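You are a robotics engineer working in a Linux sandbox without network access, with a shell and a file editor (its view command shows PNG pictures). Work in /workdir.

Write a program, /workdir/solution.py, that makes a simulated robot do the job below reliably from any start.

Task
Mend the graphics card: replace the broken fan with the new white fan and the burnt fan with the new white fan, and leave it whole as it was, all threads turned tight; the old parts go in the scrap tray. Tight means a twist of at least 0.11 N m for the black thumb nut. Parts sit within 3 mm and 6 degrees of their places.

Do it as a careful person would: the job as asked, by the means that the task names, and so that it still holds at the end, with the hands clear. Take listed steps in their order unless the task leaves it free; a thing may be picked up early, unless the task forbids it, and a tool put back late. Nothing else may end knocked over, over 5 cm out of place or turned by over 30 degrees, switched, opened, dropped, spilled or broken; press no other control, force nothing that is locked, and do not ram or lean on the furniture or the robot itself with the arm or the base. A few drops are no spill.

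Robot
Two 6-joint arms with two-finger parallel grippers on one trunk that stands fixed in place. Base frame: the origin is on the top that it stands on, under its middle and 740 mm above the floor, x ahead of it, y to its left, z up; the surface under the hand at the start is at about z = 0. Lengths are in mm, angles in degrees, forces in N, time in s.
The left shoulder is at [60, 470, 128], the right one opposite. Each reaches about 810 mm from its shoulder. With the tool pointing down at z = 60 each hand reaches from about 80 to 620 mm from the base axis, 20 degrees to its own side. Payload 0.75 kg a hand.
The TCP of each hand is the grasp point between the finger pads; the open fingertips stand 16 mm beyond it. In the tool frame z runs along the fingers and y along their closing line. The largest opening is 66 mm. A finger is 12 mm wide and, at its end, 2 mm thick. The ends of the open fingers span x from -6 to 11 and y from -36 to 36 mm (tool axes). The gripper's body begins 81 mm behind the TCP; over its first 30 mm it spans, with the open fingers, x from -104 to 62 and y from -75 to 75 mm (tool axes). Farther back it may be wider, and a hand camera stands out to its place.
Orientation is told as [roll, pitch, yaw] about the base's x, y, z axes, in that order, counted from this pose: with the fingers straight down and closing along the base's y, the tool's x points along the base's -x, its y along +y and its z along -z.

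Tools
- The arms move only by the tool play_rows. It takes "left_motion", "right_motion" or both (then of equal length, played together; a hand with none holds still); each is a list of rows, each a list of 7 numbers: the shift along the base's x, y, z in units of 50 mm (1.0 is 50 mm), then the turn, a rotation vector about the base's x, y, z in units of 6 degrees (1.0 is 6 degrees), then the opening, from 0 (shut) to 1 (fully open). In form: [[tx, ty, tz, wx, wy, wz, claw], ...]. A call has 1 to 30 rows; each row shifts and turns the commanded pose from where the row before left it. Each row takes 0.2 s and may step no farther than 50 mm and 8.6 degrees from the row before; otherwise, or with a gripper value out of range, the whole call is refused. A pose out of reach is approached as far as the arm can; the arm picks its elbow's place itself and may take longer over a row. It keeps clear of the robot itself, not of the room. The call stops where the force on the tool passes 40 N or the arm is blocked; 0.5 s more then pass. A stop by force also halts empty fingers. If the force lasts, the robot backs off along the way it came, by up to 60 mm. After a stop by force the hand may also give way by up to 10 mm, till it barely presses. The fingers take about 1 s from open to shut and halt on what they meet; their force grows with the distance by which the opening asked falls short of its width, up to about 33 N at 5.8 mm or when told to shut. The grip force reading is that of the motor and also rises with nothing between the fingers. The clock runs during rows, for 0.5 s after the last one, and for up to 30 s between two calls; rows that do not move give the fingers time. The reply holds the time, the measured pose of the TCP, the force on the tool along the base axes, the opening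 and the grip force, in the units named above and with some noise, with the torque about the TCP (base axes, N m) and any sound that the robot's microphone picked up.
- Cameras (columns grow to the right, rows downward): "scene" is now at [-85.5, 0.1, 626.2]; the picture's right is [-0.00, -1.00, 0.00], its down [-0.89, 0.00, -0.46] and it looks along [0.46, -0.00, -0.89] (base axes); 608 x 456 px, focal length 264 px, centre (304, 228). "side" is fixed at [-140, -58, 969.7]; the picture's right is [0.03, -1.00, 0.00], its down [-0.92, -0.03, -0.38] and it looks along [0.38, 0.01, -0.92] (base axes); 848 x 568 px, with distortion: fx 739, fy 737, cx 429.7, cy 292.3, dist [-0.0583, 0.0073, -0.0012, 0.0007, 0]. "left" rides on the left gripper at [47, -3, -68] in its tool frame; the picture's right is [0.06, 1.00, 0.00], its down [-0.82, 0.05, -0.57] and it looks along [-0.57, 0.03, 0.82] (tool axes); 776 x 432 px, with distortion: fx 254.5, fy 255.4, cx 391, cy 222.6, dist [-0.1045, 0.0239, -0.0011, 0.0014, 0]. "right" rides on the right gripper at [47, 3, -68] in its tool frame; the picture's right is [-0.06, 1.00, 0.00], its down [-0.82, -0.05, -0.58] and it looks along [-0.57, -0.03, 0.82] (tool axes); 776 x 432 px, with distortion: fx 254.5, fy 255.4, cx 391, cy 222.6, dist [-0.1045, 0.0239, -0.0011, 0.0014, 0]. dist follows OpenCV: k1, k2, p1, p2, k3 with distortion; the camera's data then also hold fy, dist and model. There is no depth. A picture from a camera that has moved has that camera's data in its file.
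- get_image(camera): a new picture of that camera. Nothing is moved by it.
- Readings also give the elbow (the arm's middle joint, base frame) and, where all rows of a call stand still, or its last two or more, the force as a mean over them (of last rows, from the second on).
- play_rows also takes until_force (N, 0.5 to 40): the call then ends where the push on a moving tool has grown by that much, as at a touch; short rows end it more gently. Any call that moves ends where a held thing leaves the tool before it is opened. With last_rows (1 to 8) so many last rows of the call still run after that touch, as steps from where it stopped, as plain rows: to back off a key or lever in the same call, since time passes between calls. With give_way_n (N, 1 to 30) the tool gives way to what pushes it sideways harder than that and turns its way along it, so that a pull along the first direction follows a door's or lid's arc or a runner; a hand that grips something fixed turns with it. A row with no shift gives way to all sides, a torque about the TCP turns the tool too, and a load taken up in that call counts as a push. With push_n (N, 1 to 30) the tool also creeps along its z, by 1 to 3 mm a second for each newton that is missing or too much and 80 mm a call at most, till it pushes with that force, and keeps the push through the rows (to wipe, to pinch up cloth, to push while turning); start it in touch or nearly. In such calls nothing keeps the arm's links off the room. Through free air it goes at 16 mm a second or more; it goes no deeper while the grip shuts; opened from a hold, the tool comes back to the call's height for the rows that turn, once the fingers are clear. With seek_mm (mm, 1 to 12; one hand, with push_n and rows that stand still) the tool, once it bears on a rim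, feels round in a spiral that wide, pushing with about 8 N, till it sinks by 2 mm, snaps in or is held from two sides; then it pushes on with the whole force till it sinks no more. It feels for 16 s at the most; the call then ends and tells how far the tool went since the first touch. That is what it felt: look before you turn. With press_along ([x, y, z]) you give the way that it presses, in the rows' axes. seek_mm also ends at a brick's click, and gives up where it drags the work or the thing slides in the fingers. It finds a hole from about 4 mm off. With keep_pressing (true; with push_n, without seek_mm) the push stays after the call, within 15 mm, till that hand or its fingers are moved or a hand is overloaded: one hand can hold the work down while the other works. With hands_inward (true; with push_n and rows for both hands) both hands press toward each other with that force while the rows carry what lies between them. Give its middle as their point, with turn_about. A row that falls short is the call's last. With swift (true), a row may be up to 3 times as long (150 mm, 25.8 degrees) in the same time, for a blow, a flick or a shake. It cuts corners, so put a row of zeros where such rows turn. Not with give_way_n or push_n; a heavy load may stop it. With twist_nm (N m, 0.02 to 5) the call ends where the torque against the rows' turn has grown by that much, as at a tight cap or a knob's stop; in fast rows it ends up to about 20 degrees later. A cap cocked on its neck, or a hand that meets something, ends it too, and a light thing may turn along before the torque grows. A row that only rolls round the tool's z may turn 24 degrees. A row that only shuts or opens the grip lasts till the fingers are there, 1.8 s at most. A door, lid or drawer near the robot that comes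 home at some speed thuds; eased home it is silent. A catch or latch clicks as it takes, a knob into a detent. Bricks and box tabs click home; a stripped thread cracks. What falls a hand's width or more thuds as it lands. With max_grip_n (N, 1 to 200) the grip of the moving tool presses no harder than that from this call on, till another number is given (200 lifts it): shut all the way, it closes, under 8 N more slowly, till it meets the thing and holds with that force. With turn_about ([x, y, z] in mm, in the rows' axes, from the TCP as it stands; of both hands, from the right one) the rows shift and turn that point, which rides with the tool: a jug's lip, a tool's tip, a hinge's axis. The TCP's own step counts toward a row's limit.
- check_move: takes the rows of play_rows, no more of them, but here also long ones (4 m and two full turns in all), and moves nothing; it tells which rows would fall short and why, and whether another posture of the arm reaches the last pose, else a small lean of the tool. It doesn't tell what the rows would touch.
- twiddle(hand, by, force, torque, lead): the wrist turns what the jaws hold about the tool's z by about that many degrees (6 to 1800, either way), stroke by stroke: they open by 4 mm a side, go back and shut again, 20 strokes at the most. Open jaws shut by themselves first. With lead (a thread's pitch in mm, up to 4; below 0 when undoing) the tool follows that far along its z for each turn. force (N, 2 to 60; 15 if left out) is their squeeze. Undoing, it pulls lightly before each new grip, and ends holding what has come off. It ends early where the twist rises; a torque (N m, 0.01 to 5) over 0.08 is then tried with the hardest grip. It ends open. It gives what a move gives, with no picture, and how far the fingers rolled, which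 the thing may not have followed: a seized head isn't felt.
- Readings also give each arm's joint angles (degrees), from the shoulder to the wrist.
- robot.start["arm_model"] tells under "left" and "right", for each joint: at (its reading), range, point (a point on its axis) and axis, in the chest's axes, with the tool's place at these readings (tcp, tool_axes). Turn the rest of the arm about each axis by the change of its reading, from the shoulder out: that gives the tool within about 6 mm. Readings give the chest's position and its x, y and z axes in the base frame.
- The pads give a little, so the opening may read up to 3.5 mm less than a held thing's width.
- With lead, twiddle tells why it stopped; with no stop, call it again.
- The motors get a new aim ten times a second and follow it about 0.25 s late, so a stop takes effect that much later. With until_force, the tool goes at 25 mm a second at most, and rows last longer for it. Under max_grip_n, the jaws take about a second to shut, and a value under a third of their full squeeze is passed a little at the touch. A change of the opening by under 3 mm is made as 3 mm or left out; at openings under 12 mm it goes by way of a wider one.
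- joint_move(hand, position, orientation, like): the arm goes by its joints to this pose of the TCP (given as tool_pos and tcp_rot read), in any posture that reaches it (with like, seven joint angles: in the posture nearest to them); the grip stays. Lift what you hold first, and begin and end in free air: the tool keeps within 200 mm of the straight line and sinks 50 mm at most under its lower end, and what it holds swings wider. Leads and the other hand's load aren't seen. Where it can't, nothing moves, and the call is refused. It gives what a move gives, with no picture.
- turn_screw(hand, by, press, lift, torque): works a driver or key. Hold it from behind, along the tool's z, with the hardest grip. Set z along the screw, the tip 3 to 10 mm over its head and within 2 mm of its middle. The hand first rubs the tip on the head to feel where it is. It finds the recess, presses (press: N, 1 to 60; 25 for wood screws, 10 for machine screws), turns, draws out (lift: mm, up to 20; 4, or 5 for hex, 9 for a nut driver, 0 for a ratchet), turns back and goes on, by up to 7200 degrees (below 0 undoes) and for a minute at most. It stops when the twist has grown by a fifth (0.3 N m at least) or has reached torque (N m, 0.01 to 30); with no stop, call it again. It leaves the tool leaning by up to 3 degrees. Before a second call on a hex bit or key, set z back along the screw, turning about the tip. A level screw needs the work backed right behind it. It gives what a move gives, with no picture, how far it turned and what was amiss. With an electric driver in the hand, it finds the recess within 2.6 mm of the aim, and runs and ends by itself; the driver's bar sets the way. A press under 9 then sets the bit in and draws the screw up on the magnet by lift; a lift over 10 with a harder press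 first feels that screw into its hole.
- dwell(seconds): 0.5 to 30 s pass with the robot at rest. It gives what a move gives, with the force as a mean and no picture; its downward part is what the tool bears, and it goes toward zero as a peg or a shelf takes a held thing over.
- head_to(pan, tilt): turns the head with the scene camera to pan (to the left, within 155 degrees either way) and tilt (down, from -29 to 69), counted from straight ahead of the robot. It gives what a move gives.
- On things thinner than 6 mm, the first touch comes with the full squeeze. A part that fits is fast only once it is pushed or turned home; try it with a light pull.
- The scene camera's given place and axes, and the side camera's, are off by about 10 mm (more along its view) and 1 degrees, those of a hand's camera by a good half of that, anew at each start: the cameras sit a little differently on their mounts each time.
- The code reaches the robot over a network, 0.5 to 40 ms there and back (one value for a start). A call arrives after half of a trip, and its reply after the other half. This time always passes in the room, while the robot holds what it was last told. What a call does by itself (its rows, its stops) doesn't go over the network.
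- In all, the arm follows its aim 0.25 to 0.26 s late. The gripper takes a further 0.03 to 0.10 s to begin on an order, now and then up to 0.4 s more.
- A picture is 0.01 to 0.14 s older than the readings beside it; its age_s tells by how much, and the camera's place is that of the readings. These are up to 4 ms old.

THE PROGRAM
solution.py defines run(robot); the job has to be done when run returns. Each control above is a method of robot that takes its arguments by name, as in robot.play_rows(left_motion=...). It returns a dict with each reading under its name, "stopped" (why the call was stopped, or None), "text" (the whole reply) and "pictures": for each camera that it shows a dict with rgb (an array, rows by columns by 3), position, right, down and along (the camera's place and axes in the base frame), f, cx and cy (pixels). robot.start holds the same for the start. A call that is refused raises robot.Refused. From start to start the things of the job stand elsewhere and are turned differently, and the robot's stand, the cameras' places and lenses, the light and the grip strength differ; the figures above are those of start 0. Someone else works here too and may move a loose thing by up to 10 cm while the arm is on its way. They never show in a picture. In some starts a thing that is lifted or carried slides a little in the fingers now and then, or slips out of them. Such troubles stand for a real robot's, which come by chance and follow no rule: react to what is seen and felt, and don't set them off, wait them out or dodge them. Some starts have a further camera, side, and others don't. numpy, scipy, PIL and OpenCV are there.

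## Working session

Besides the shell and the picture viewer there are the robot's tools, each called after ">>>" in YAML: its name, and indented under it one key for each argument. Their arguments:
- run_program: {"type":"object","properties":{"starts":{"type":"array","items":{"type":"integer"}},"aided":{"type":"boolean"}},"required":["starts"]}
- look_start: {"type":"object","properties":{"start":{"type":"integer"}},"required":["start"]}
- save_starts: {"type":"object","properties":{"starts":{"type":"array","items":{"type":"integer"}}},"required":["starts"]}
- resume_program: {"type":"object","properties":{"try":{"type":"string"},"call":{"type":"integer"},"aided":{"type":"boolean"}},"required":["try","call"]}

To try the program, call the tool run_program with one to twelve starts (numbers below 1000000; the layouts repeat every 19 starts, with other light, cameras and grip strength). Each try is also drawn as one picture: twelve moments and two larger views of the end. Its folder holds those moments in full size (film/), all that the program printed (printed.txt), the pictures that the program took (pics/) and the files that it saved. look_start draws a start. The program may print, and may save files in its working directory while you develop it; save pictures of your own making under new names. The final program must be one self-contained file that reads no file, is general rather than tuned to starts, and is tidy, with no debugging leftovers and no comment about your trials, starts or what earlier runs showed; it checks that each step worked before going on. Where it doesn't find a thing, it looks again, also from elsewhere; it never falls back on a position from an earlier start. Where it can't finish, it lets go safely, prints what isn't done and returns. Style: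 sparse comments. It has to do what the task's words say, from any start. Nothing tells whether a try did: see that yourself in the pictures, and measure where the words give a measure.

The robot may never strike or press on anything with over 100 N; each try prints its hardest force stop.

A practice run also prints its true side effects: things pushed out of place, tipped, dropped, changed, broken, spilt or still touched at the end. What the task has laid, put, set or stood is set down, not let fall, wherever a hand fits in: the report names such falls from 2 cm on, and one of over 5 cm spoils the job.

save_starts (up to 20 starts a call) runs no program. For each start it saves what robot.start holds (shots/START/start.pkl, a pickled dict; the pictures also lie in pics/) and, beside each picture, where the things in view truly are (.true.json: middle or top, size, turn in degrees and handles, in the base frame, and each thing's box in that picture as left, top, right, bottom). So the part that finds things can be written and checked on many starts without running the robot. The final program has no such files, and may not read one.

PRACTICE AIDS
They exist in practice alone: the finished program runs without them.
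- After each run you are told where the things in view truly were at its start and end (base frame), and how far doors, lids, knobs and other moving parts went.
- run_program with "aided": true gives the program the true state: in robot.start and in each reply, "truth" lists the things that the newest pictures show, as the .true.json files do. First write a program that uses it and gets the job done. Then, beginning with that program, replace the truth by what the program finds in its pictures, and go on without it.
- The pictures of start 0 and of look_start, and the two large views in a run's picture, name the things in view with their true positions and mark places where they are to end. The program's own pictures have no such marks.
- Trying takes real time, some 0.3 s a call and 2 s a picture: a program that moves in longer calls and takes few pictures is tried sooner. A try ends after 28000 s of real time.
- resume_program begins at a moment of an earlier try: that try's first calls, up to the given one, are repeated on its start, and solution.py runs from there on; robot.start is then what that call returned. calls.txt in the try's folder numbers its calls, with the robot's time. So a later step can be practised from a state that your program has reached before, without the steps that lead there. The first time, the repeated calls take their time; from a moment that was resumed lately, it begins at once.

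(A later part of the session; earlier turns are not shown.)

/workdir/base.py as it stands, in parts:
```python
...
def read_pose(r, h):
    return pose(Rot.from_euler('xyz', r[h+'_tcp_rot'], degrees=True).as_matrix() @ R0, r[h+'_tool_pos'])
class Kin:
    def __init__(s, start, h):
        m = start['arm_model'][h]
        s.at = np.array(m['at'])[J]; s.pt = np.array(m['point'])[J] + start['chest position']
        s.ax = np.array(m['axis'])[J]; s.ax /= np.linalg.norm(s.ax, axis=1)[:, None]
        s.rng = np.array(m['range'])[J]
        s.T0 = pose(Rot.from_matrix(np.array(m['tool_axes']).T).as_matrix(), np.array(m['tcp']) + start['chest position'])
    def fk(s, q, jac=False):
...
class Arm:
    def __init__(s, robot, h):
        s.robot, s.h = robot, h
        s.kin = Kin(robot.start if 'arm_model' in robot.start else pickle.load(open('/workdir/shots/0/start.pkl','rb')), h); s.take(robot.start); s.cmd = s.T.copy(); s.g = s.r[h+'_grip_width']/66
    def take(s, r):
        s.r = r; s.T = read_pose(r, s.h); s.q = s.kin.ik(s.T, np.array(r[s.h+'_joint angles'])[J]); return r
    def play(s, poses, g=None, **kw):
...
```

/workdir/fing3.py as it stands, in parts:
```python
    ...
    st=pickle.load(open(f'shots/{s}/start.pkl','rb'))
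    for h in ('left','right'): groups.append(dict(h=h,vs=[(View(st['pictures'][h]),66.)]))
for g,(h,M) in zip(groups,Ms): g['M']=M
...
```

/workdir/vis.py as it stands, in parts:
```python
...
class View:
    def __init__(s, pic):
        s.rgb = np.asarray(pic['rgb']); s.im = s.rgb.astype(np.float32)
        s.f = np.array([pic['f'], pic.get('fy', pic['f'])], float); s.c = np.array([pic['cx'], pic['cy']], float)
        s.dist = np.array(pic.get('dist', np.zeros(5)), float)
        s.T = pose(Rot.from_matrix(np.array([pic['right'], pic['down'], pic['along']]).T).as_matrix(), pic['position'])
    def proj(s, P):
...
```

View /workdir/v/a.png

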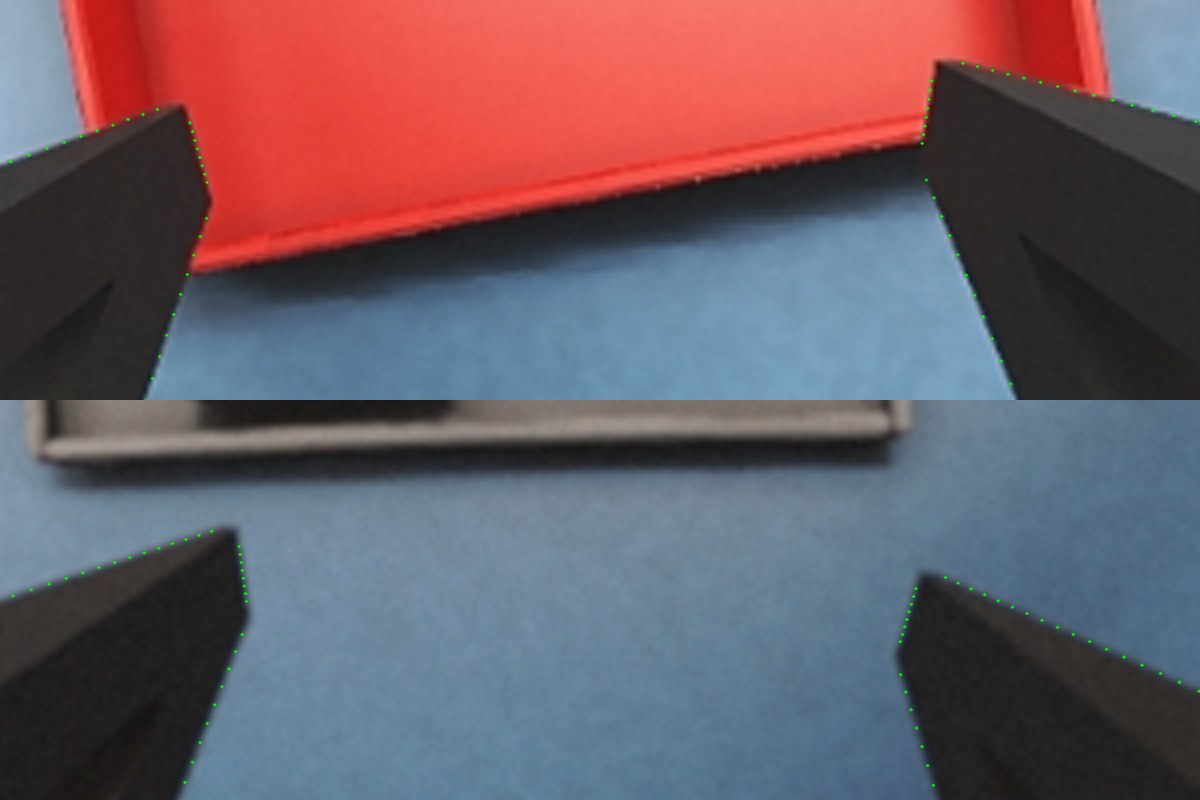

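```bash
cd /workdir; cat > core.py <<'EOF'
import numpy as np, cv2, pickle, time
from scipy import ndimage as ndi
from scipy.spatial.transform import Rotation as Rot
np.set_printoptions(precision=2,suppress=True,linewidth=200)
LOG = []
def save(): pickle.dump(LOG, open('log.pkl','wb'))

R0 = np.diag([-1., 1., -1.])
JOINTS = [0, 1, 3, 4, 5, 6]
TIP = 15.0
def rv(v): return Rot.from_rotvec(v).as_matrix()
def lg(R): return Rot.from_matrix(R).as_rotvec()
def pose(R, p):
    T = np.eye(4); T[:3,:3] = R; T[:3,3] = p; return T
def inv(T): return pose(T[:3,:3].T, -T[:3,:3].T @ T[:3,3])
def app(T, P): return np.asarray(P, float) @ T[:3,:3].T + T[:3,3]
def flat(x, y, z=0., yaw=0.): return pose(rv([0,0,np.radians(yaw)]), [x,y,z])
def twist(x): return pose(rv(np.radians(x[3:])), x[:3])
def six(T): return np.r_[T[:3,3], np.degrees(lg(T[:3,:3]))]
def diff(A, B): return np.r_[A[:3,3]-B[:3,3], np.degrees(lg(A[:3,:3] @ B[:3,:3].T))]
def down(p, yaw=0, pitch=0):
    return pose(rv([0,0,np.radians(yaw)]) @ rv([0,np.radians(pitch),0]) @ R0, p)
def read_pose(r, h):
    return pose(Rot.from_euler('xyz', r[h+'_tcp_rot'], degrees=True).as_matrix() @ R0, r[h+'_tool_pos'])
def between(A, B, step=30, turn=7):
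    d = diff(B, A)
    n = int(max(1, np.ceil(np.linalg.norm(d[:3])/step), np.ceil(np.linalg.norm(d[3:])/turn)))
    return [pose(rv(np.radians(d[3:])*k/n) @ A[:3,:3], A[:3,3]+d[:3]*k/n) for k in range(1, n+1)]

class Kin:
    def __init__(s, start, h):
        m = start['arm_model'][h]
        s.at = np.array(m['at'])[JOINTS]; s.pt = np.array(m['point'])[JOINTS] + start['chest position']
        s.ax = np.array(m['axis'])[JOINTS]; s.ax /= np.linalg.norm(s.ax, axis=1)[:, None]
        s.rng = np.array(m['range'])[JOINTS]
        s.T0 = pose(Rot.from_matrix(np.array(m['tool_axes']).T).as_matrix(), np.array(m['tcp']) + start['chest position'])
    def fk(s, q, jac=False):
        T = np.eye(4); A = []; P = []
        for a, p, R in zip(s.ax, s.pt, rv(s.ax*np.radians(q - s.at)[:, None])):
            A.append(T[:3,:3] @ a); P.append(T[:3,:3] @ p + T[:3,3])
            T = T @ pose(R, p - R @ p)
        T = T @ s.T0
        if not jac: return T
        A = np.array(A); P = np.array(P)
        return T, np.vstack([np.radians(np.cross(A, T[:3,3]-P).T), A.T])
    def ik(s, T, q):
        q = np.array(q, float)
        for _ in range(40):
            F, Jm = s.fk(q, True)
            d = np.linalg.solve(Jm, diff(T, F)); q += d / max(1, abs(d).max()/15)
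            if abs(d).max() < 1e-3: break
        return q

class View:
    def __init__(s, pic):
        s.rgb = np.asarray(pic['rgb']); s.im = s.rgb.astype(np.float32)
        s.f = np.array([pic['f'], pic.get('fy', pic['f'])], float); s.c = np.array([pic['cx'], pic['cy']], float)
        s.dist = np.array(pic.get('dist', np.zeros(5)), float)
        s.T = pose(Rot.from_matrix(np.array([pic['right'], pic['down'], pic['along']]).T).as_matrix(), pic['position'])
        s.free = np.ones(s.im.shape[:2], np.float32)
    def proj(s, P):
        z = np.maximum(P[...,2], 1e-3); x = P[...,0]/z; y = P[...,1]/z
        k1,k2,p1,p2,k3 = s.dist; r2 = np.minimum(x*x+y*y, 9); d = 1+r2*(k1+r2*(k2+r2*k3))
        return np.stack([x*d+2*p1*x*y+p2*(r2+2*x*x), y*d+p1*(r2+2*y*y)+2*p2*x*y], -1)*s.f+s.c
    def ray(s, uv):
        uv = np.asarray(uv, float); n = (uv-s.c)/s.f; P = np.concatenate([n, np.ones_like(n[...,:1])], -1)
        for _ in range(25): P[...,:2] += (uv-s.proj(P))/s.f
        return P
def seg(a, b, n, step=3):
    a, b = np.array(a, float), np.array(b, float); L = np.linalg.norm(b-a); k = max(1, int(round(L/step)))
    u = (np.arange(k)+.5)/k
    return np.hstack([a+u[:,None]*(b-a), np.tile((b-a)/L, (k,1)), np.tile(n, (k,1))])
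def ring(c, r, sign=1, k=36):
    a = np.arange(k)*2*np.pi/k; n = np.c_[np.cos(a), np.sin(a), 0*a]
    return np.hstack([np.array(c)+r*n, np.c_[-n[:,1], n[:,0], 0*a], sign*n])
def sample(im, uv, border=cv2.BORDER_REPLICATE):
    uv = np.clip(uv, -1e4, 1e4).astype(np.float32)
    return cv2.remap(im, uv[...,0], uv[...,1], cv2.INTER_LINEAR, borderMode=border)
def normals(v, X, E):
    P = app(X, E[:,:3]); uv = v.proj(P)
    t = v.proj(P+.2*E[:,3:6]@X[:3,:3].T)-uv; t /= np.linalg.norm(t, axis=1)[:,None]+1e-9
    n = np.c_[t[:,1], -t[:,0]]
    o = v.proj(P+.2*E[:,6:9]@X[:3,:3].T)-uv
    return uv, n*np.where((n*o).sum(1) < 0, -1, 1)[:,None], t
def search(ch, uv, n, t, R):
    d = np.arange(-R-1.5, R+1.51, .5)
    prof = sum(sample(ch, uv[:,None]+d[None,:,None]*n[:,None]+k*t[:,None]) for k in (-1,0,1))/3
    g = -ndi.gaussian_filter1d(prof, 1.5, axis=1, order=1, mode='nearest')*2
    sc = g*np.exp(-.5*(d/(R+1))**2)
    sc[:,1:-1] *= (g[:,1:-1] >= g[:,2:]) & (g[:,1:-1] >= g[:,:-2])
    i = sc[:,2:-2].argmax(1)+2; k = np.arange(len(uv))
    a, b, c = g[k,i-1], g[k,i], g[k,i+1]
    return d[i]+.25*np.clip((a-c)/np.minimum(a-2*b+c, -1e-6), -1, 1), np.where(sc[k,i] > 0, b, 0)

def fit(v, place, edges, x, x0, info, reach=(10, 6, 3, 2)):
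    """place(x): pose of the model in the camera; edges(X): list of (channel, edge points, least slope)."""
    x = np.array(x, float); out = {}
    for R in reach:
        X = place(x); P = []; m = []; N = []; tried = 0
        for ch, E, thr in edges(X):
            if not len(E): continue
            uv, n, t = normals(v, X, E)
            vis = (sample(v.free, uv[None], cv2.BORDER_CONSTANT)[0] > .99) & (app(X, E[:,:3])[:,2] > 10)
            d, g = search(ch, uv, n, t, R); ok = vis & (g > thr); tried += vis.sum()
            P.append(E[ok,:3]); m.append((uv+n*d[:,None])[ok]); N.append(n[ok])
        P, m, N = np.vstack(P), np.vstack(m), np.vstack(N)
        if len(P) < 8: return x, dict(n=0, share=0., H=info)
        res = lambda x: ((v.proj(app(place(x), P))-m)*N).sum(1)
        r = res(x); Jm = np.array([(res(x+d)-r)*100 for d in np.eye(len(x))*.01]).T; dx = np.zeros(len(x))
        for c in np.geomspace(max(R/2, .6), max(R/8, .5), 6):
            W = 1/(1+((r+Jm@dx)/c)**2)**1.5/max(1.2, R/2)**2
            H = Jm.T@(W[:,None]*Jm)+info
            dx = -np.linalg.solve(H, Jm.T@(W*r)+info@(x-x0))
        x += dx
    r = res(x); good = abs(r) < 1
    return x, dict(n=int(good.sum()), share=good.sum()/max(tried, 1), H=H, med=np.median(abs(r)), m=m, good=good)

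def finger_edges(w):
    E = np.vstack([seg([8.54,2.16,14],[15.74,18.0,-22],[1,0,.5],1.6), seg([6.5,.04,15.12],[.5,-.06,14.9],[0,-.2,1],.75), seg([-2.23,.15,13],[-23.28,6.02,-45],[-1,0,0],2)])
    E[:,1] += w/2
    return np.vstack([E, E*np.tile([1,-1,1],3)])
def calibrate(v, M0, w=66):
    E = finger_edges(w); ch = v.im.max(2)
    soft = cv2.GaussianBlur(np.clip(ch, 40, 100), (0,0), 2.)
    uv, n, t = normals(v, inv(M0), E)
    g = np.stack(np.meshgrid(np.arange(-12,12.1), np.arange(-12,12.1), np.arange(-20,20.1,2)), -1).reshape(-1,3)
    U = v.proj(app(inv(M0), E[:,:3])[None]+g[:,None])
    x = np.r_[-g[(sample(soft, U+3*n)-sample(soft, U-3*n)).mean(1).argmax()], 0, 0, 0]
    x, q = fit(v, lambda x: inv(M0@twist(x)), lambda X: [(-ch, E, 4)], x, np.zeros(6), np.diag(1/np.array([4,4,7,.5,.5,.5])**2), (6,3,2,2))
    return M0@twist(x), q
def finger_mask(v, M, w):
    free = np.ones(v.im.shape[:2], np.uint8)
    rim = np.array([[-30,8,-62],[-1.5,0,15],[8.4,0,15.2],[8.4,1.8,15.2],[18.5,24,-36],[22,45,-45],[20,70,-60]])+[0,w/2,0]
    for sg in (1,-1):
        uv = v.proj(app(inv(M), np.vstack([np.linspace(a,b,6) for a,b in zip(rim,rim[1:])])*[1,sg,1]))
        uv = np.vstack([uv, [uv[-1,0]+sg*600, uv[-1,1]], [uv[-1,0]+sg*600, 900], [uv[0,0], 900]])
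        cv2.fillPoly(free, [np.round(np.clip(uv,-3000,3000)).astype(np.int32)], 0)
    return cv2.erode(free, np.ones((9,9),np.uint8), borderValue=0).astype(np.float32)

class Arm:
    def __init__(s, robot, h):
        s.robot, s.h = robot, h
        s.kin = Kin(robot.start, h); s.take(robot.start); s.cmd = s.T.copy(); s.g = 1.
        s.M0 = inv(s.T) @ View(robot.start['pictures'][h]).T; s.M = s.M0
        s.mid = np.zeros(6); s.half = np.array([.32,.8,.4,.08,.05,.42])
        s.off = np.zeros(6); s.P = np.diag(np.array([1,1.5,1.5,2.5,2.5,3])**2); s.q_fix = s.q
    def take(s, r):
        s.r = r; s.T = read_pose(r, s.h); s.q = s.kin.ik(s.T, np.array(r[s.h+'_joint angles'])[JOINTS])
        s.width = r[s.h+'_grip_width']; return r
    def at(s): return s.kin.fk(s.q+s.off)
    def play(s, poses, g=None, **kw):
        if g is not None: s.g = g
        rows = []
        for T in poses:
            rows.append([float(x) for x in np.r_[diff(T, s.cmd)/[50,50,50,6,6,6], s.g]]); s.cmd = T.copy()
        for i in range(0, len(rows), 30):
            r = s.take(s.robot.play_rows(**{s.h+'_motion': rows[i:i+30]}, **kw))
            if r['stopped']:
                print('STOPPED', r['stopped']); s.cmd = s.T.copy(); break
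        return r
    def move(s, T, g=None, step=30, **kw):
        q = s.kin.ik(T, s.q+s.off)-s.off
        return s.play(between(s.cmd, s.kin.fk(q+s.mid), step), g, **kw)
    def glide(s, T, step=8, g=None, tol=.3, **kw):
        q = s.q.copy(); start = s.q.copy(); poses = []
        F, Jm = s.kin.fk(q+s.off, True); lever = np.linalg.norm(Jm[:3], axis=0)
        e = diff(T, F); dq = np.linalg.solve(Jm, e)
        still = np.r_[[False]*3, abs(dq[3:]) < [.4,.4,.6]]
        if np.linalg.norm(e[:3]) < 6 and np.linalg.norm(e[3:]) < 3:
            dq[still] = 0; dq[:3] = np.linalg.solve(Jm[:3,:3], e[:3]-Jm[:3,3:]@dq[3:])
            dq[:3] *= abs(dq[:3])*lever[:3] > tol
            if not dq.any(): return None
            path = [q+dq]*2; way = np.sign(dq)
            poses = [s.kin.fk(p+s.mid+way*s.half) for p in path]
        else:
            for P in between(F, T, step, 5):
                p = s.kin.ik(P, q+s.off)-s.off
                way = np.clip((p-q)/.03, -1, 1)*(abs(p-start) > .03); q = p
                poses.append(s.kin.fk(p+s.mid+way*s.half))
            poses.append(poses[-1])
        r = s.play(poses, g, **kw)
        if not r['stopped']:
            miss = s.kin.ik(s.cmd, s.q)-s.q-s.mid-way*s.half
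            sure = abs(way) > .99; sure[3:5] = True
            s.mid += miss*sure*[1,1,1,.6,.6,1]
        return r
    def settle(s, T, tol=.5, n=6, step=8):
        for i in range(n):
            e = diff(T, s.at())
            if np.linalg.norm(e[:3]) < tol and np.linalg.norm(e[3:]) < 1: break
            if s.glide(T, step, tol=tol*.5) is None: break
        print('   settle', i, diff(s.at(), T), 'mid', s.mid)
    def snap(s, tag=''):
        p = s.robot.get_image(camera=s.h); v = View(p['pictures'][s.h])
        v.free = finger_mask(v, s.M, s.width)
        LOG.append(dict(tag=tag, h=s.h, pic=p['pictures'][s.h], T=s.T.copy(), q=s.q.copy(), w=s.width, truth=p.get('truth'), M=s.M, off=s.off.copy(), P=s.P.copy()))
        return v
    def fix(s, v, C, edges, reach=(10,6,3,2)):
        P = s.P+np.diag(np.array([.1,.1,.1,.3,.3,.3])**2+(.01*abs(s.q-s.q_fix)[:5].max())**2)
        x, q = fit(v, lambda x: inv(s.kin.fk(s.q+x)@s.M)@C, edges, s.off, s.off, np.linalg.inv(P), reach)
        old = s.at(); s.off = x; s.P = np.linalg.inv(q['H']); s.q_fix = s.q
        print('   fix', q['n'], '%.2f %.2f'%(q['share'], q['med']), 'off', s.off, 'jump', diff(s.at(), old))
        return q

def facing(X, E):
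    return ((inv(X)[:3,3]-E[:,:3])*E[:,6:9]).sum(1)
def shroud_edges(v):
    red = v.im[...,0]-.5*(v.im[...,1]+v.im[...,2])
    sides = np.vstack([seg([-104,y,63],[104,y,63],[0,np.sign(y),0]) for y in (-29,29)])
    rest = np.vstack([seg([x,a,63],[x,b,63],[np.sign(x),0,0]) for x in (-108,108) for a,b in ((-25,-12),(12,25))]+[ring([x,0,63],22,-1) for x in (-58,0,58)])
    def edges(X):
        A = sides.copy(); A[facing(X, A) > 0, 2] = 54
        return [(red, np.vstack([A, rest[facing(X, rest) < 3]]), 6)]
    return edges
EOF
cat > dev.py <<'EOF'
exec(open('/workdir/core.py').read())
from scipy.optimize import least_squares
def draw(v, X, E, scale=2, col=(0,255,0), im=None):
    if im is None: im = cv2.resize(v.rgb[...,::-1], None, fx=scale, fy=scale, interpolation=cv2.INTER_CUBIC)
    for p in (v.proj(app(X, E[:,:3]))+.5)*scale-.5:
        if abs(p).max()<5000: cv2.circle(im, tuple(int(round(x*16)) for x in p), 14, col, -1, cv2.LINE_AA, 4)
    return im
def truth(l, name):
    t = l['truth']; t = t['things'] if isinstance(t, dict) else t
    return [x for x in t if x['name']==name]
class FakeRobot:
    def __init__(s, n): s.start = pickle.load(open(f'/workdir/shots/{n}/start.pkl','rb'))
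EOF
python3 - <<'EOF'
exec(open('dev.py').read())
L=pickle.load(open('runs/005_start0/log.pkl','rb'))+pickle.load(open('runs/003_start0/log.pkl','rb'))[6:]
C=flat(241,-37,0,-85)
for h,i in (('right',0),('left',13)):
    a=Arm(FakeRobot(0),h); t=time.time(); a.M,q=calibrate(View(L[i]['pic']),a.M0); print(six(inv(a.M0)@a.M),q['n'],q['share'],time.time()-t)
    first=True
    for l in L:
        if l['h']==h and l['tag']!='fing':
            v=View(l['pic']); v.free=finger_mask(v,a.M,l['w']); a.q=l['q']; print(l['tag'],end='')
            a.fix(v,C,shroud_edges(v),(24,16,10,6,3,2) if first else (10,6,3,2)); first=False
im=v.rgb[...,::-1].copy(); im[v.free<.5]+=np.array([0,60,0],np.uint8); cv2.imwrite('v/a.png',im)
EOF
```

```text
[ 0.3   2.21  3.15 -0.23 -0.05  0.04] 126 0.984375 0.21166682243347168
roll   fix 160 1.00 0.07 off [-0.02  0.57 -0.36 -1.33  1.53 -2.81] jump [ 2.92 -5.27 -2.66 -2.08 -0.45  2.95]
roll   fix 142 0.98 0.07 off [-0.21  0.75 -0.61 -1.04  1.73 -3.06] jump [ 0.62  0.13 -0.11 -0.    0.33  0.03]
roll   fix 178 0.99 0.07 off [-0.47  0.94 -1.05 -0.64  2.19 -3.32] jump [ 0.78 -0.08  0.67 -0.04  0.46 -0.06]
roll   fix 178 0.99 0.11 off [-0.56  0.99 -1.13 -0.5   2.25 -3.41] jump [ 0.22  0.06  0.03  0.03  0.14 -0.02]
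roll   fix 157 1.00 0.07 off [-0.64  1.05 -1.14 -0.48  2.26 -3.55] jump [ 0.56 -0.24 -0.43 -0.05  0.05  0.06]
roll   fix 141 0.99 0.12 off [-0.63  1.02 -1.06 -0.54  2.24 -3.5 ] jump [ 0.02 -0.29 -0.17 -0.05 -0.05 -0.03]
roll   fix 143 0.99 0.16 off [-0.6   0.96 -0.97 -0.54  2.17 -3.61] jump [-0.29  0.01  0.    0.04 -0.    0.15]
[-0.26 -3.22 -4.68  0.04 -0.37 -0.56] 128 1.0 0.09925413131713867
roll   fix 154 1.00 0.09 off [ 0.2   0.1   0.07  0.69 -1.23 -0.23] jump [-2.59 -5.37 -1.28 -1.24  0.27 -0.48]
roll   fix 155 0.99 0.10 off [ 0.13 -0.01  0.26  0.79 -1.42 -0.35] jump [ 0.37  0.12  0.02 -0.12  0.06 -0.04]
roll   fix 186 0.99 0.12 off [ 0.18 -0.24  0.51  0.67 -1.62 -0.35] jump [-0.09  0.06  0.92 -0.14 -0.18 -0.04]
roll   fix 172 0.99 0.14 off [ 0.19 -0.35  0.71  0.63 -1.78 -0.35] jump [-0.02  0.05  0.   -0.06 -0.06 -0.01]
roll   fix 183 0.99 0.09 off [ 0.17 -0.38  0.71  0.62 -1.79 -0.3 ] jump [ 0.21  0.07  0.26 -0.03 -0.02  0.08]
roll   fix 158 1.00 0.10 off [ 0.15 -0.31  0.76  0.59 -1.77 -0.35] jump [ 0.19  0.28 -0.95  0.15  0.02 -0.03]
roll   fix 157 1.00 0.14 off [ 0.17 -0.29  0.76  0.51 -1.67 -0.28] jump [-0.04  0.33 -0.1   0.12 -0.04  0.05]
settle   fix 180 0.99 0.14 off [ 0.33 -0.05  0.23  0.5  -1.49 -0.34] jump [-0.7  -1.84  0.65 -0.1  -0.06 -0.21]
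settle   fix 188 0.99 0.13 off [ 0.31 -0.01  0.22  0.47 -1.53 -0.32] jump [ 0.28 -0.1  -0.37  0.   -0.02  0.03]
settle   fix 187 1.00 0.12 off [ 0.33  0.    0.18  0.48 -1.44 -0.29] jump [-0.23  0.08  0.12  0.05  0.03  0.01]
settle   fix 189 1.00 0.13 off [ 0.33  0.04  0.1   0.37 -1.36 -0.29] jump [ 0.33  0.09  0.13  0.07 -0.08 -0.02]
settle   fix 181 1.00 0.12 off [ 0.37  0.06  0.05  0.39 -1.32 -0.24] jump [-0.39 -0.22  0.11 -0.    0.02  0.01]
settle   fix 188 1.00 0.14 off [ 0.35  0.06  0.06  0.41 -1.34 -0.3 ] jump [ 0.13  0.03 -0.12 -0.01  0.02 -0.03]
settle   fix 185 1.00 0.12 off [ 0.35  0.06  0.06  0.42 -1.32 -0.28] jump [-0.03  0.05 -0.02  0.02  0.02  0.02]
settle   fix 187 1.00 0.14 off [ 0.33  0.09  0.06  0.45 -1.35 -0.32] jump [ 0.09 -0.06 -0.2  -0.01  0.02 -0.02]
dither   fix 182 1.00 0.11 off [ 0.34  0.09 -0.02  0.45 -1.26 -0.24] jump [-0.08 -0.04  0.42  0.01  0.    0.07]
dither   fix 197 1.00 0.10 off [ 0.31  0.13 -0.01  0.42 -1.3  -0.32] jump [ 0.39  0.05 -0.43  0.02 -0.02 -0.05]
dither   fix 193 1.00 0.13 off [ 0.33  0.13 -0.06  0.42 -1.23 -0.31] jump [-0.2  -0.08  0.26  0.01  0.   -0.02]
dither   fix 188 0.99 0.12 off [ 0.32  0.14 -0.12  0.5  -1.16 -0.24] jump [-0.16 -0.02  0.24 -0.01  0.09  0.09]
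dither   fix 173 1.00 0.11 off [ 0.34  0.16 -0.11  0.44 -1.15 -0.22] jump [-0.02  0.03 -0.24  0.05 -0.04  0.  ]
dither   fix 196 0.99 0.13 off [ 0.32  0.17 -0.14  0.42 -1.18 -0.26] jump [ 0.36 -0.11  0.01 -0.03 -0.04 -0.02]
dither   fix 184 1.00 0.11 off [ 0.34  0.19 -0.16  0.46 -1.12 -0.27] jump [-0.38 -0.01 -0.04  0.04  0.06 -0.03]
dither   fix 191 1.00 0.12 off [ 0.31  0.19 -0.16  0.48 -1.13 -0.26] jump [ 0.19  0.07  0.02 -0.01  0.01  0.04]
dither   fix 187 1.00 0.12 off [ 0.3   0.19 -0.14  0.49 -1.11 -0.27] jump [ 0.02  0.14 -0.14  0.04  0.02  0.  ]
dither   fix 189 1.00 0.09 off [ 0.32  0.17 -0.15  0.47 -1.09 -0.29] jump [-0.14 -0.02  0.24 -0.   -0.02 -0.05]
dither   fix 185 1.00 0.09 off [ 0.33  0.19 -0.17  0.47 -1.1  -0.33] jump [ 0.01 -0.12 -0.06 -0.02 -0.   -0.04]
dither   fix 185 1.00 0.11 off [ 0.32  0.19 -0.17  0.43 -1.12 -0.3 ] jump [ 0.17  0.03 -0.03  0.01 -0.04  0.02]
```

```bash
cd /workdir; cat core.py > solution.py; cat >> solution.py <<'EOF'
def brief(r,h):
    print('  ', r['time_s'], r['stopped'], r[h+'_tool_pos'], r[h+'_tcp_rot'], r[h+'_ft_force'], r[h+'_moment'], r[h+'_grip_width'], r[h+'_finger_force'])
    print('   '+' | '.join(l for l in r['text'].split('\n') if not l.startswith(('left_','right_','chest','head','time_s'))))
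def run(robot):
    try: main(robot)
    finally: save()
def main(robot):
    C=flat(241,-37,0,-85)
    a = Arm(robot,'left'); b = Arm(robot,'right')
    for x in (a,b):
        x.M,q = calibrate(View(robot.start['pictures'][x.h]), x.M0); print(six(inv(x.M0)@x.M), q['share'])
    a.move(C@down([-30,0,140]))
    v=a.snap(); a.fix(v,C,shroud_edges(v),(24,16,10,6,3,2))
    a.move(C@down([-99,0,81+TIP+10]), g=.48)
    a.settle(C@down([-99,0,81+TIP+6]))
    v=a.snap(); a.fix(v,C,shroud_edges(v))
    a.settle(C@down([-99,0,74.5+TIP]))
    v=a.snap(); a.fix(v,C,shroud_edges(v))
    a.settle(C@down([-99,0,74.5+TIP]))
    brief(a.r,'left')
    for k in range(4):
        r=a.take(robot.twiddle(hand='left', by=-720, lead=-1.0, force=20)); brief(r,'left'); print(six(inv(C)@a.at()@pose(R0,[0,0,0])))
        v=a.snap('tw')
        if a.width<20: break
EOF
```

```text
(no output)
```

>>> run_program:
  starts: [0]
  aided: true

```text
start 0: the program ran to its end; ended at 308 s after 23 calls; force stops 0; side effects: none; picture: runs/006_start0/film.png
truly, at the start (base frame, mm): clamped graphics card middle [241.0, -37.0, 36.0], turned -85.0 degrees; white fan middle [219.0, 310.0, 10.0], turned -85.0 degrees; white fan middle [241.0, -37.0, 54.0], turned -85.0 degrees; white fan middle [239.0, 243.0, 10.0], turned -173.0 degrees; red shroud middle [241.0, -37.0, 59.0], turned -85.0 degrees; black thumb nut middle [232.0, 62.0, 72.0], turned -85.0 degrees; black thumb nut middle [250.0, -135.0, 72.0], turned -85.0 degrees; broken fan middle [236.0, 21.0, 54.0], turned -85.0 degrees; burnt fan middle [246.0, -95.0, 54.0], turned -85.0 degrees; vga scrap top [248.0, -337.0, 4.0], turned -79.0 degrees; graphics card leaflet middle [475.0, -76.0, 133.0], turned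 -89.0 degrees; scrap tray middle [248.0, -337.0, 14.0], turned -79.0 degrees; spares tray middle [223.0, 268.0, 6.0], turned -85.0 degrees
truly, at the end (base frame, mm): clamped graphics card middle [241.0, -37.0, 36.0], turned -85.0 degrees; white fan middle [219.0, 310.0, 10.0], turned -85.0 degrees; white fan middle [241.0, -37.0, 54.0], turned -85.0 degrees; white fan middle [239.0, 243.0, 10.0], turned -173.0 degrees; red shroud middle [241.0, -37.0, 59.0], turned -84.0 degrees; black thumb nut middle [232.0, 62.0, 74.0], turned -140.0 degrees; black thumb nut middle [250.0, -135.0, 72.0], turned -84.0 degrees; broken fan middle [235.0, 21.0, 54.0], turned -85.0 degrees; burnt fan middle [246.0, -94.0, 54.0], turned -85.0 degrees; vga scrap top [248.0, -337.0, 4.0], turned -79.0 degrees; spares tray middle [223.0, 268.0, 6.0], turned -85.0 degrees; graphics card leaflet middle [475.0, -76.0, 133.0], turned -89.0 degrees; scrap tray middle [248.0, -337.0, 14.0], turned -79.0 degrees
[ 0.01 -3.26 -4.53  0.06 -0.52 -0.53] 0.96875
[ 0.29  2.21  3.18 -0.23 -0.05  0.03] 0.953125
   fix 182 1.00 0.12 off [ 0.3   0.24 -0.24  0.49 -1.01 -0.19] jump [-2.49 -5.71 -0.83 -1.13  0.09 -0.44]
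   settle 5 [ 0.01  1.07 -1.3   0.36  0.28  0.26] mid [ 0.6  -0.05  0.07 -1.55 -1.46  0.98]
   fix 145 0.92 0.09 off [ 0.35  0.33 -0.42  0.53 -0.95 -0.26] jump [-0.2  -0.79  0.16 -0.03  0.03 -0.11]
   settle 1 [ 0.03  0.38 -0.13 -0.04 -0.04 -0.23] mid [ 0.61  0.03 -0.09 -1.53 -1.39  0.98]
   fix 138 0.88 0.10 off [ 0.33  0.33 -0.41  0.54 -0.89 -0.26] jump [-0.04  0.29 -0.06  0.07  0.03  0.01]
   settle 3 [-0.42 -0.13  0.21 -0.07 -0.02 -0.32] mid [ 0.59  0.07 -0.12 -1.55 -1.39  0.98]
   14.4 None [234.0, 67.8, 90.3] [0.2, 1.0, -84.9] [-2.8, 6.1, 0.6] [-0.04, 0.01, 0.02] 32.0 0.0
   left joints allow a turn about the tool's z of: [150.0, -190.0]
   87.9 None [235.2, 69.8, 80.8] [1.0, -0.5, 66.4] [-0.6, 0.1, 0.2] [0.04, -0.02, 0.0] 65.5 0.0
   fingers rolled: -267.0 | strokes: 5
[-100.78    1.05   80.21   -0.47    1.01  151.  ]
   151.3 None [234.6, 70.4, 82.7] [1.3, 0.0, 84.7] [-0.3, -1.3, 0.8] [0.08, -0.01, -0.02] 66.0 0.0
   fingers rolled: -129.0 | strokes: 3
[-101.43    0.56   82.18   -1.43    2.    169.29]
   229.0 None [234.7, 70.5, 81.2] [2.2, -0.3, 82.9] [-0.5, -0.5, -0.7] [0.04, -0.05, 0.06] 66.0 0.1
   fingers rolled: -120.0 | strokes: 3
[-101.52    0.7    80.63   -0.81    3.21  167.48]
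   308.4 None [234.1, 64.2, 81.1] [2.2, 0.6, 86.5] [-0.4, 0.7, 0.8] [-0.06, -0.02, 0.0] 65.6 0.0
   fingers rolled: -190.0 | strokes: 3
[-95.31  -0.48  80.59  -2.27   3.45 171.05]
```

```bash
cd /workdir; cat > sheet.py <<'EOF'
import sys,glob,cv2,numpy as np
d=sorted(glob.glob('runs/*'))[-1] if sys.argv[1]=='last' else glob.glob('runs/'+sys.argv[1]+'*')[0]
fs=[f for f in sorted(glob.glob(d+'/pics/*.png')) if not f.split('/')[-1].startswith('000')]
sel=eval('np.arange(len(fs))['+sys.argv[2]+']') if len(sys.argv)>2 else range(len(fs))
crop=[int(x) for x in sys.argv[3].split(',')] if len(sys.argv)>3 else [0,776,0,432,2]
ims=[]
for i in sel:
    im=cv2.imread(fs[i]); im=cv2.resize(im,(776,432)) if im.shape[1]!=776 else im
    im=im[crop[2]:crop[3],crop[0]:crop[1]]; s=1552/crop[4]/im.shape[1]; im=cv2.resize(im,None,fx=s,fy=s,interpolation=cv2.INTER_CUBIC if s>1 else cv2.INTER_AREA)
    cv2.putText(im,f'{i} '+fs[i].split('/')[-1][:-4],(5,20),0,.6,(0,255,0),2); ims.append(im)
while len(ims)%crop[4]: ims.append(ims[0]*0)
cv2.imwrite('v/a.png',np.vstack([np.hstack(ims[i:i+crop[4]]) for i in range(0,len(ims),crop[4])])); print(d,len(fs))
EOF
python3 sheet.py last
```

```text
runs/006_start0 7
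```

View /workdir/v/a.png

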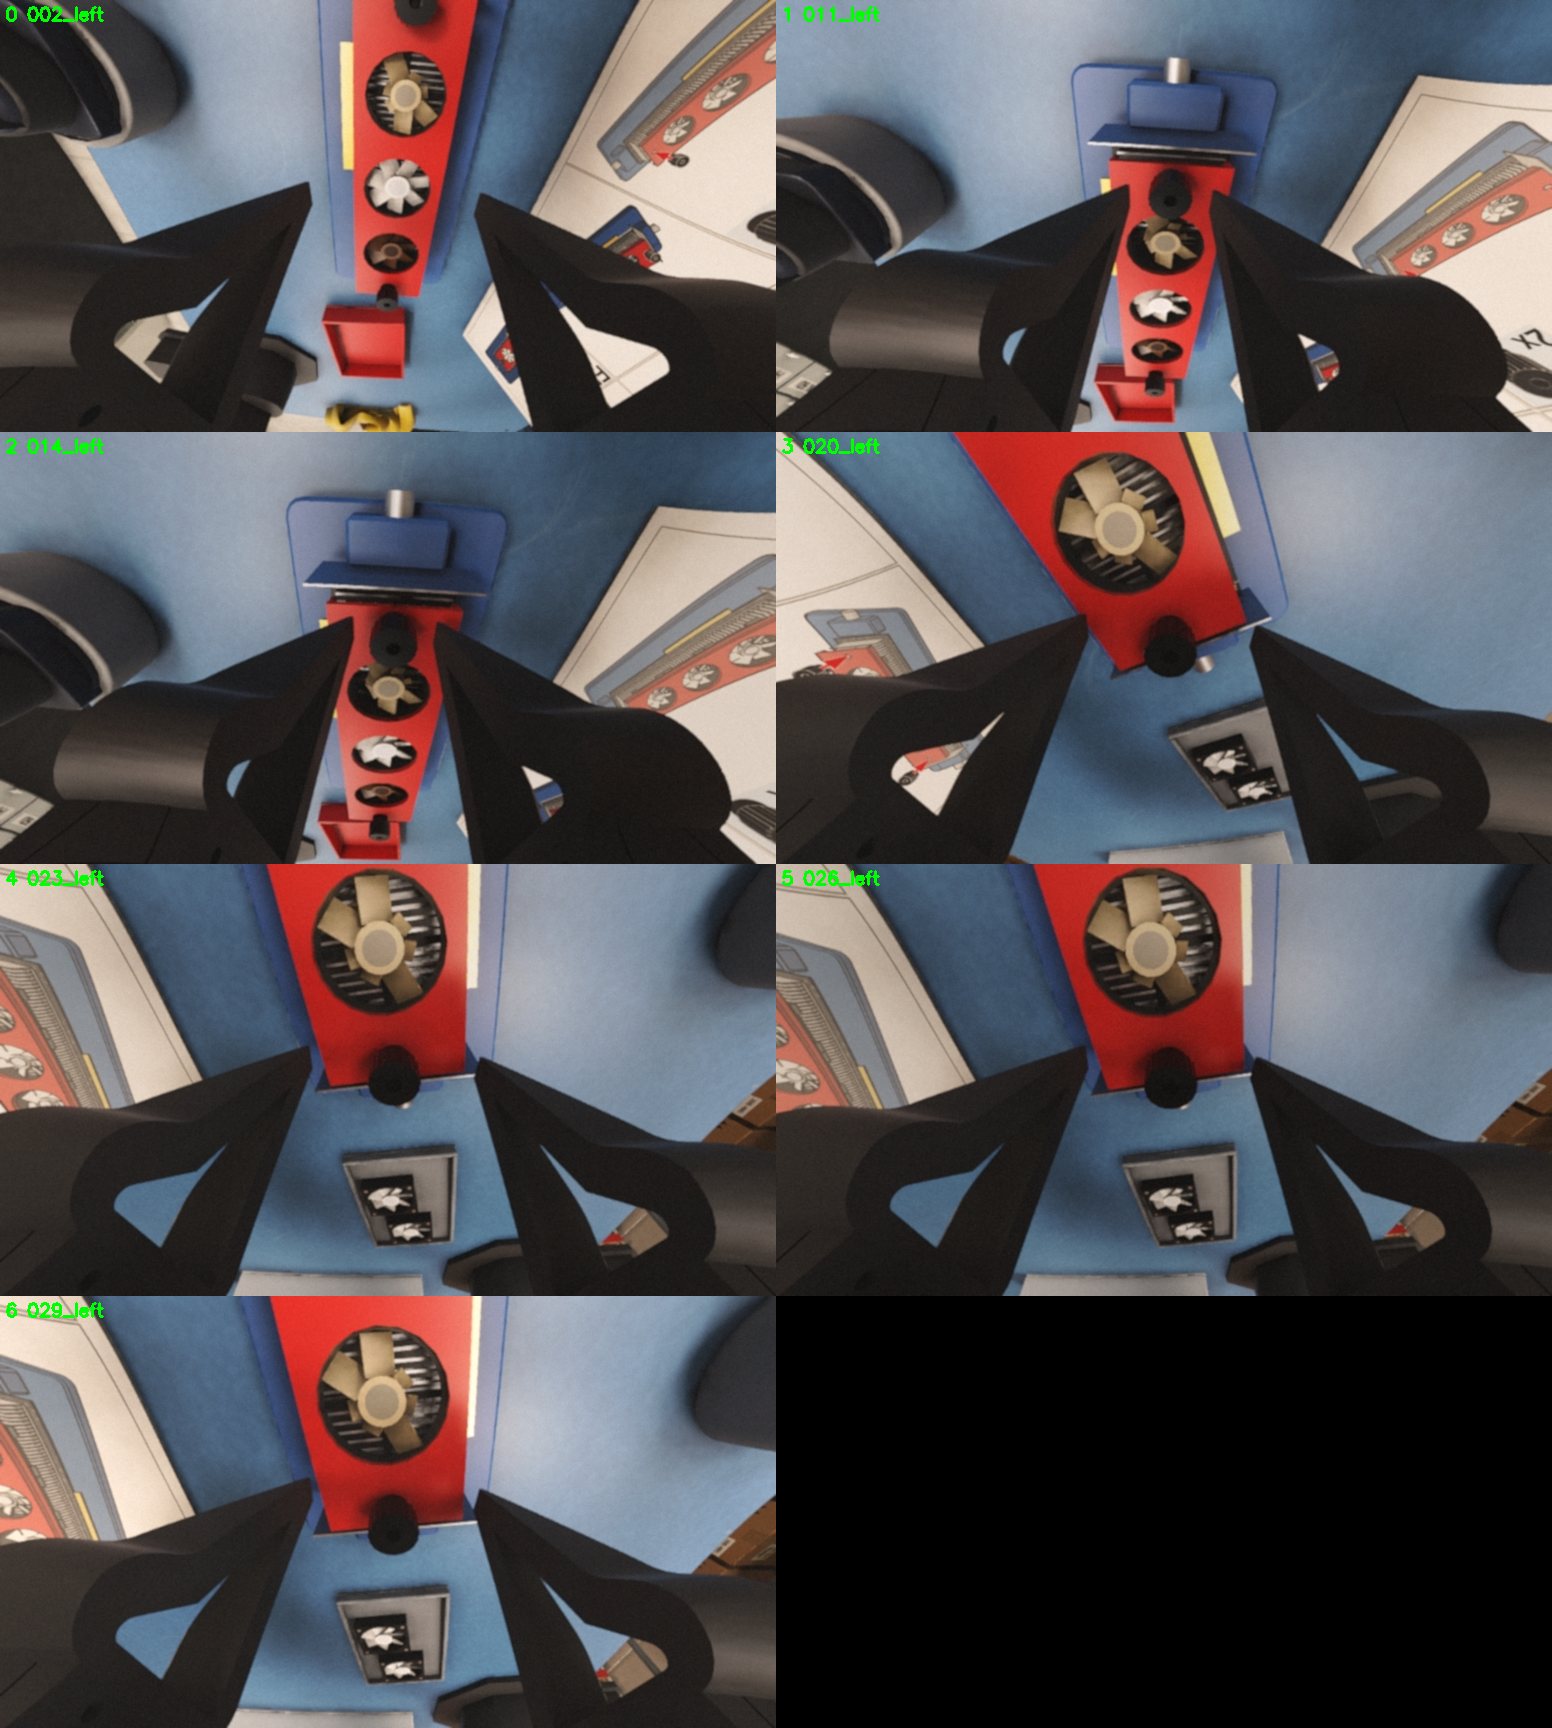

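```bash
cd /workdir; cat >> core.py <<'EOF'
def brief(r,h):
    print('  ', r['time_s'], r['stopped'], r[h+'_tool_pos'], r[h+'_tcp_rot'], r[h+'_ft_force'], r[h+'_moment'], r[h+'_grip_width'], r[h+'_finger_force'], ' | '.join(l for l in r['text'].split('\n') if not l.startswith(('left','right','chest','head','time_s'))))
def run(robot):
    try: main(robot)
    finally: save()
def jump(s, T):
    e = Rot.from_matrix(T[:3,:3]@R0).as_euler('xyz', degrees=True)
    s.take(s.robot.joint_move(hand=s.h, position=[float(x) for x in T[:3,3]], orientation=[float(x) for x in e])); s.cmd = T.copy()
def roll(s, by, step=24, **kw):
    n = int(np.ceil(abs(by)/step))
    return s.play([s.cmd@flat(0,0,0,by*k/n) for k in range(1,n+1)], **kw)
def things(): 
    t = LOG[-1]['truth']; t = t['things'] if isinstance(t, dict) else t
    return [(x['name'], x.get('centre'), x.get('yaw'), x.get('tilt')) for x in t or [] if 'nut' in x['name']]
EOF
cat core.py > solution.py; cat >> solution.py <<'EOF'
def main(robot):
    C=flat(241,-37,0,-85)
    a = Arm(robot,'left'); b = Arm(robot,'right')
    for x in (a,b):
        x.M,q = calibrate(View(robot.start['pictures'][x.h]), x.M0)
    jump(a, a.T); brief(a.r,'left'); print(a.kin.ik(a.cmd,a.q)-a.q)
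    a.move(C@down([-30,0,140]))
    v=a.snap(); a.fix(v,C,shroud_edges(v),(24,16,10,6,3,2))
    a.move(C@down([-99,0,81+TIP+10]), g=.45)
    a.settle(C@down([-99,0,81+TIP+6]))
    v=a.snap(); a.fix(v,C,shroud_edges(v))
    rel=lambda: six(inv(C)@a.at()@pose(R0,[0,0,0]))[:5]
    for by in [70,70]+[-60]*5+[300]:
        roll(a,by); print(a.q, a.kin.ik(a.cmd,a.q)-a.q, rel())
    R=(inv(C)@a.at()); yaw=np.degrees(np.arctan2(-R[1,0],-R[0,0]))
    for k in range(10):
        z=74.5+TIP+k*.83
        a.settle(C@down([-99,0,z],yaw))
        a.play([a.cmd],0); brief(a.r,'left'); print(rel())
        roll(a,-300); brief(a.r,'left'); print(rel())
        T=a.at(); T[2,3]+=3; a.glide(T); brief(a.r,'left'); print('pull',rel(),a.mid)
        a.snap('tw'); print(things())
        if a.at()[2,3]>z+2.5: break
        a.play([a.cmd],.45)
        roll(a,300)
EOF
```

```text
(no output)
```

>>> run_program:
  starts: [0]
  aided: true

```text
start 0: the program ran to its end; ended at 65 s after 53 calls; force stops 0; side effects: vga nut0 is still touched; picture: runs/007_start0/film.png
truly, at the start (base frame, mm): clamped graphics card middle [241.0, -37.0, 36.0], turned -85.0 degrees; white fan middle [219.0, 310.0, 10.0], turned -85.0 degrees; white fan middle [241.0, -37.0, 54.0], turned -85.0 degrees; white fan middle [239.0, 243.0, 10.0], turned -173.0 degrees; red shroud middle [241.0, -37.0, 59.0], turned -85.0 degrees; black thumb nut middle [232.0, 62.0, 72.0], turned -85.0 degrees; black thumb nut middle [250.0, -135.0, 72.0], turned -85.0 degrees; broken fan middle [236.0, 21.0, 54.0], turned -85.0 degrees; burnt fan middle [246.0, -95.0, 54.0], turned -85.0 degrees; vga scrap top [248.0, -337.0, 4.0], turned -79.0 degrees; graphics card leaflet middle [475.0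, -76.0, 133.0], turned -89.0 degrees; scrap tray middle [248.0, -337.0, 14.0], turned -79.0 degrees; spares tray middle [223.0, 268.0, 6.0], turned -85.0 degrees
truly, at the end (base frame, mm): clamped graphics card middle [241.0, -37.0, 36.0], turned -85.0 degrees; white fan middle [219.0, 310.0, 10.0], turned -85.0 degrees; white fan middle [241.0, -37.0, 54.0], turned -85.0 degrees; white fan middle [239.0, 243.0, 10.0], turned -173.0 degrees; red shroud middle [241.0, -37.0, 59.0], turned -85.0 degrees; black thumb nut middle [231.0, 62.0, 74.0], turned 87.0 degrees; black thumb nut middle [250.0, -135.0, 72.0], turned -85.0 degrees; broken fan middle [235.0, 21.0, 54.0], turned -85.0 degrees; burnt fan middle [246.0, -94.0, 54.0], turned -85.0 degrees; vga scrap top [248.0, -337.0, 4.0], turned -79.0 degrees; spares tray middle [223.0, 268.0, 6.0], turned -85.0 degrees; graphics card leaflet middle [475.0, -76.0, 133.0], turned -89.0 degrees; scrap tray middle [248.0, -337.0, 14.0], turned -79.0 degrees
   -0.89  103.3    -0.14    0.02]
[66.74 18.81 88.43 -0.38 74.03 21.6 ] [-0.08 -1.32 -0.65 -0.05 -0.19  0.59] [-101.68   -1.04  103.59   -0.11    0.21]
[66.75 18.77 88.45 -0.44 73.83 81.44] [-0.1  -1.3  -0.63  0.04 -0.05  0.73] [-101.14   -0.69  103.8    -0.01    0.04]
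[ 66.73  18.8   88.42  -0.45  73.79 141.42] [-0.07 -1.35 -0.58  0.03 -0.05  0.77] [-101.02   -0.4   103.7     0.01    0.06]
[  66.73   18.79   88.39   -0.56   73.87 -156.65] [-0.05 -1.32 -0.56  0.09 -0.14 -1.12] [-101.3    -0.17  104.     -0.09    0.03]
   settle 5 [ 0.13  0.18  1.29 -0.2  -0.15 -0.08] mid [-0.1  -0.75 -0.88 -0.02  0.08 -0.23]
   29.8 None [234.2, 67.7, 91.6] [-0.7, -0.2, 136.4] [1.6, -5.0, 0.1] [0.01, -0.09, 0.01] 16.8 33.2 
[-98.68  -0.    91.01   0.73   0.07]
   33.0 None [234.3, 67.8, 91.9] [-0.1, -0.7, 75.2] [0.6, -2.0, -0.7] [-0.11, -0.13, -0.07] 16.8 33.1 
[-98.77   0.11  91.31  -0.64  -0.39]
   33.9 None [234.3, 67.7, 91.9] [-0.1, -0.7, 75.5] [-0.3, -0.1, -7.4] [-0.14, -0.06, 0.1] 16.8 32.8 
pull [-98.67   0.1   91.31  -0.64  -0.38] [-0.1  -0.96 -1.16 -0.03  0.38 -0.23]
[('black thumb nut', [232.0, 62.0, 73.0], -145.0, 0), ('black thumb nut', [250.0, -135.0, 72.0], -85.0, 0)]
   settle 5 [-0.68  1.09 -2.1   0.43  0.08 -0.09] mid [-0.17 -0.99 -0.83  0.03  0.02 -0.25]
   45.2 None [232.7, 69.1, 88.4] [-1.0, -1.3, 136.5] [-1.2, 0.6, 2.0] [-0.06, -0.09, 0.01] 16.4 32.1 
[-100.22   -1.37   87.73   -0.74   -0.07]
   48.4 None [234.8, 68.8, 88.9] [0.6, -1.5, 75.7] [0.2, -0.3, 6.1] [-0.09, 0.01, -0.13] 15.8 33.1 
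[-99.73   0.71  88.23   0.64   0.41]
   49.3 None [234.1, 68.6, 89.7] [0.8, -1.5, 75.8] [-3.3, 2.7, -16.1] [-0.04, -0.15, 0.07] 15.8 32.6 
pull [-99.59  -0.01  89.03   0.69   0.69] [-0.17 -1.19 -0.96 -0.07  0.15 -0.25]
[('black thumb nut', [231.0, 62.0, 74.0], 145.0, 0), ('black thumb nut', [250.0, -135.0, 72.0], -85.0, 0)]
   settle 5 [ 0.51 -0.92  2.1   0.07 -0.   -0.29] mid [-0.03 -0.99 -0.43  0.01 -0.18 -0.14]
   60.9 None [235.2, 66.2, 94.1] [-0.8, -0.5, 136.2] [1.1, -0.9, -0.6] [0.02, 0.11, 0.03] 16.1 33.8 
[-97.1    0.85  93.48   0.32   0.06]
   64.0 None [232.9, 65.2, 94.5] [0.1, -0.9, 75.2] [-0.1, 0.9, 0.4] [0.11, 0.14, -0.07] 15.9 32.9 
[-96.32  -1.56  93.89  -0.32  -0.15]
   64.9 None [232.9, 65.2, 94.6] [0.1, -0.9, 75.5] [0.3, -3.9, -12.1] [-0.02, -0.04, 0.08] 15.9 32.6 
pull [-96.32  -1.56  93.99  -0.32  -0.14] [-0.03 -1.17 -0.73  0.01  0.1  -0.14]
[('black thumb nut', [231.0, 62.0, 74.0], 87.0, 0), ('black thumb nut', [250.0, -135.0, 72.0], -85.0, 0)]
```

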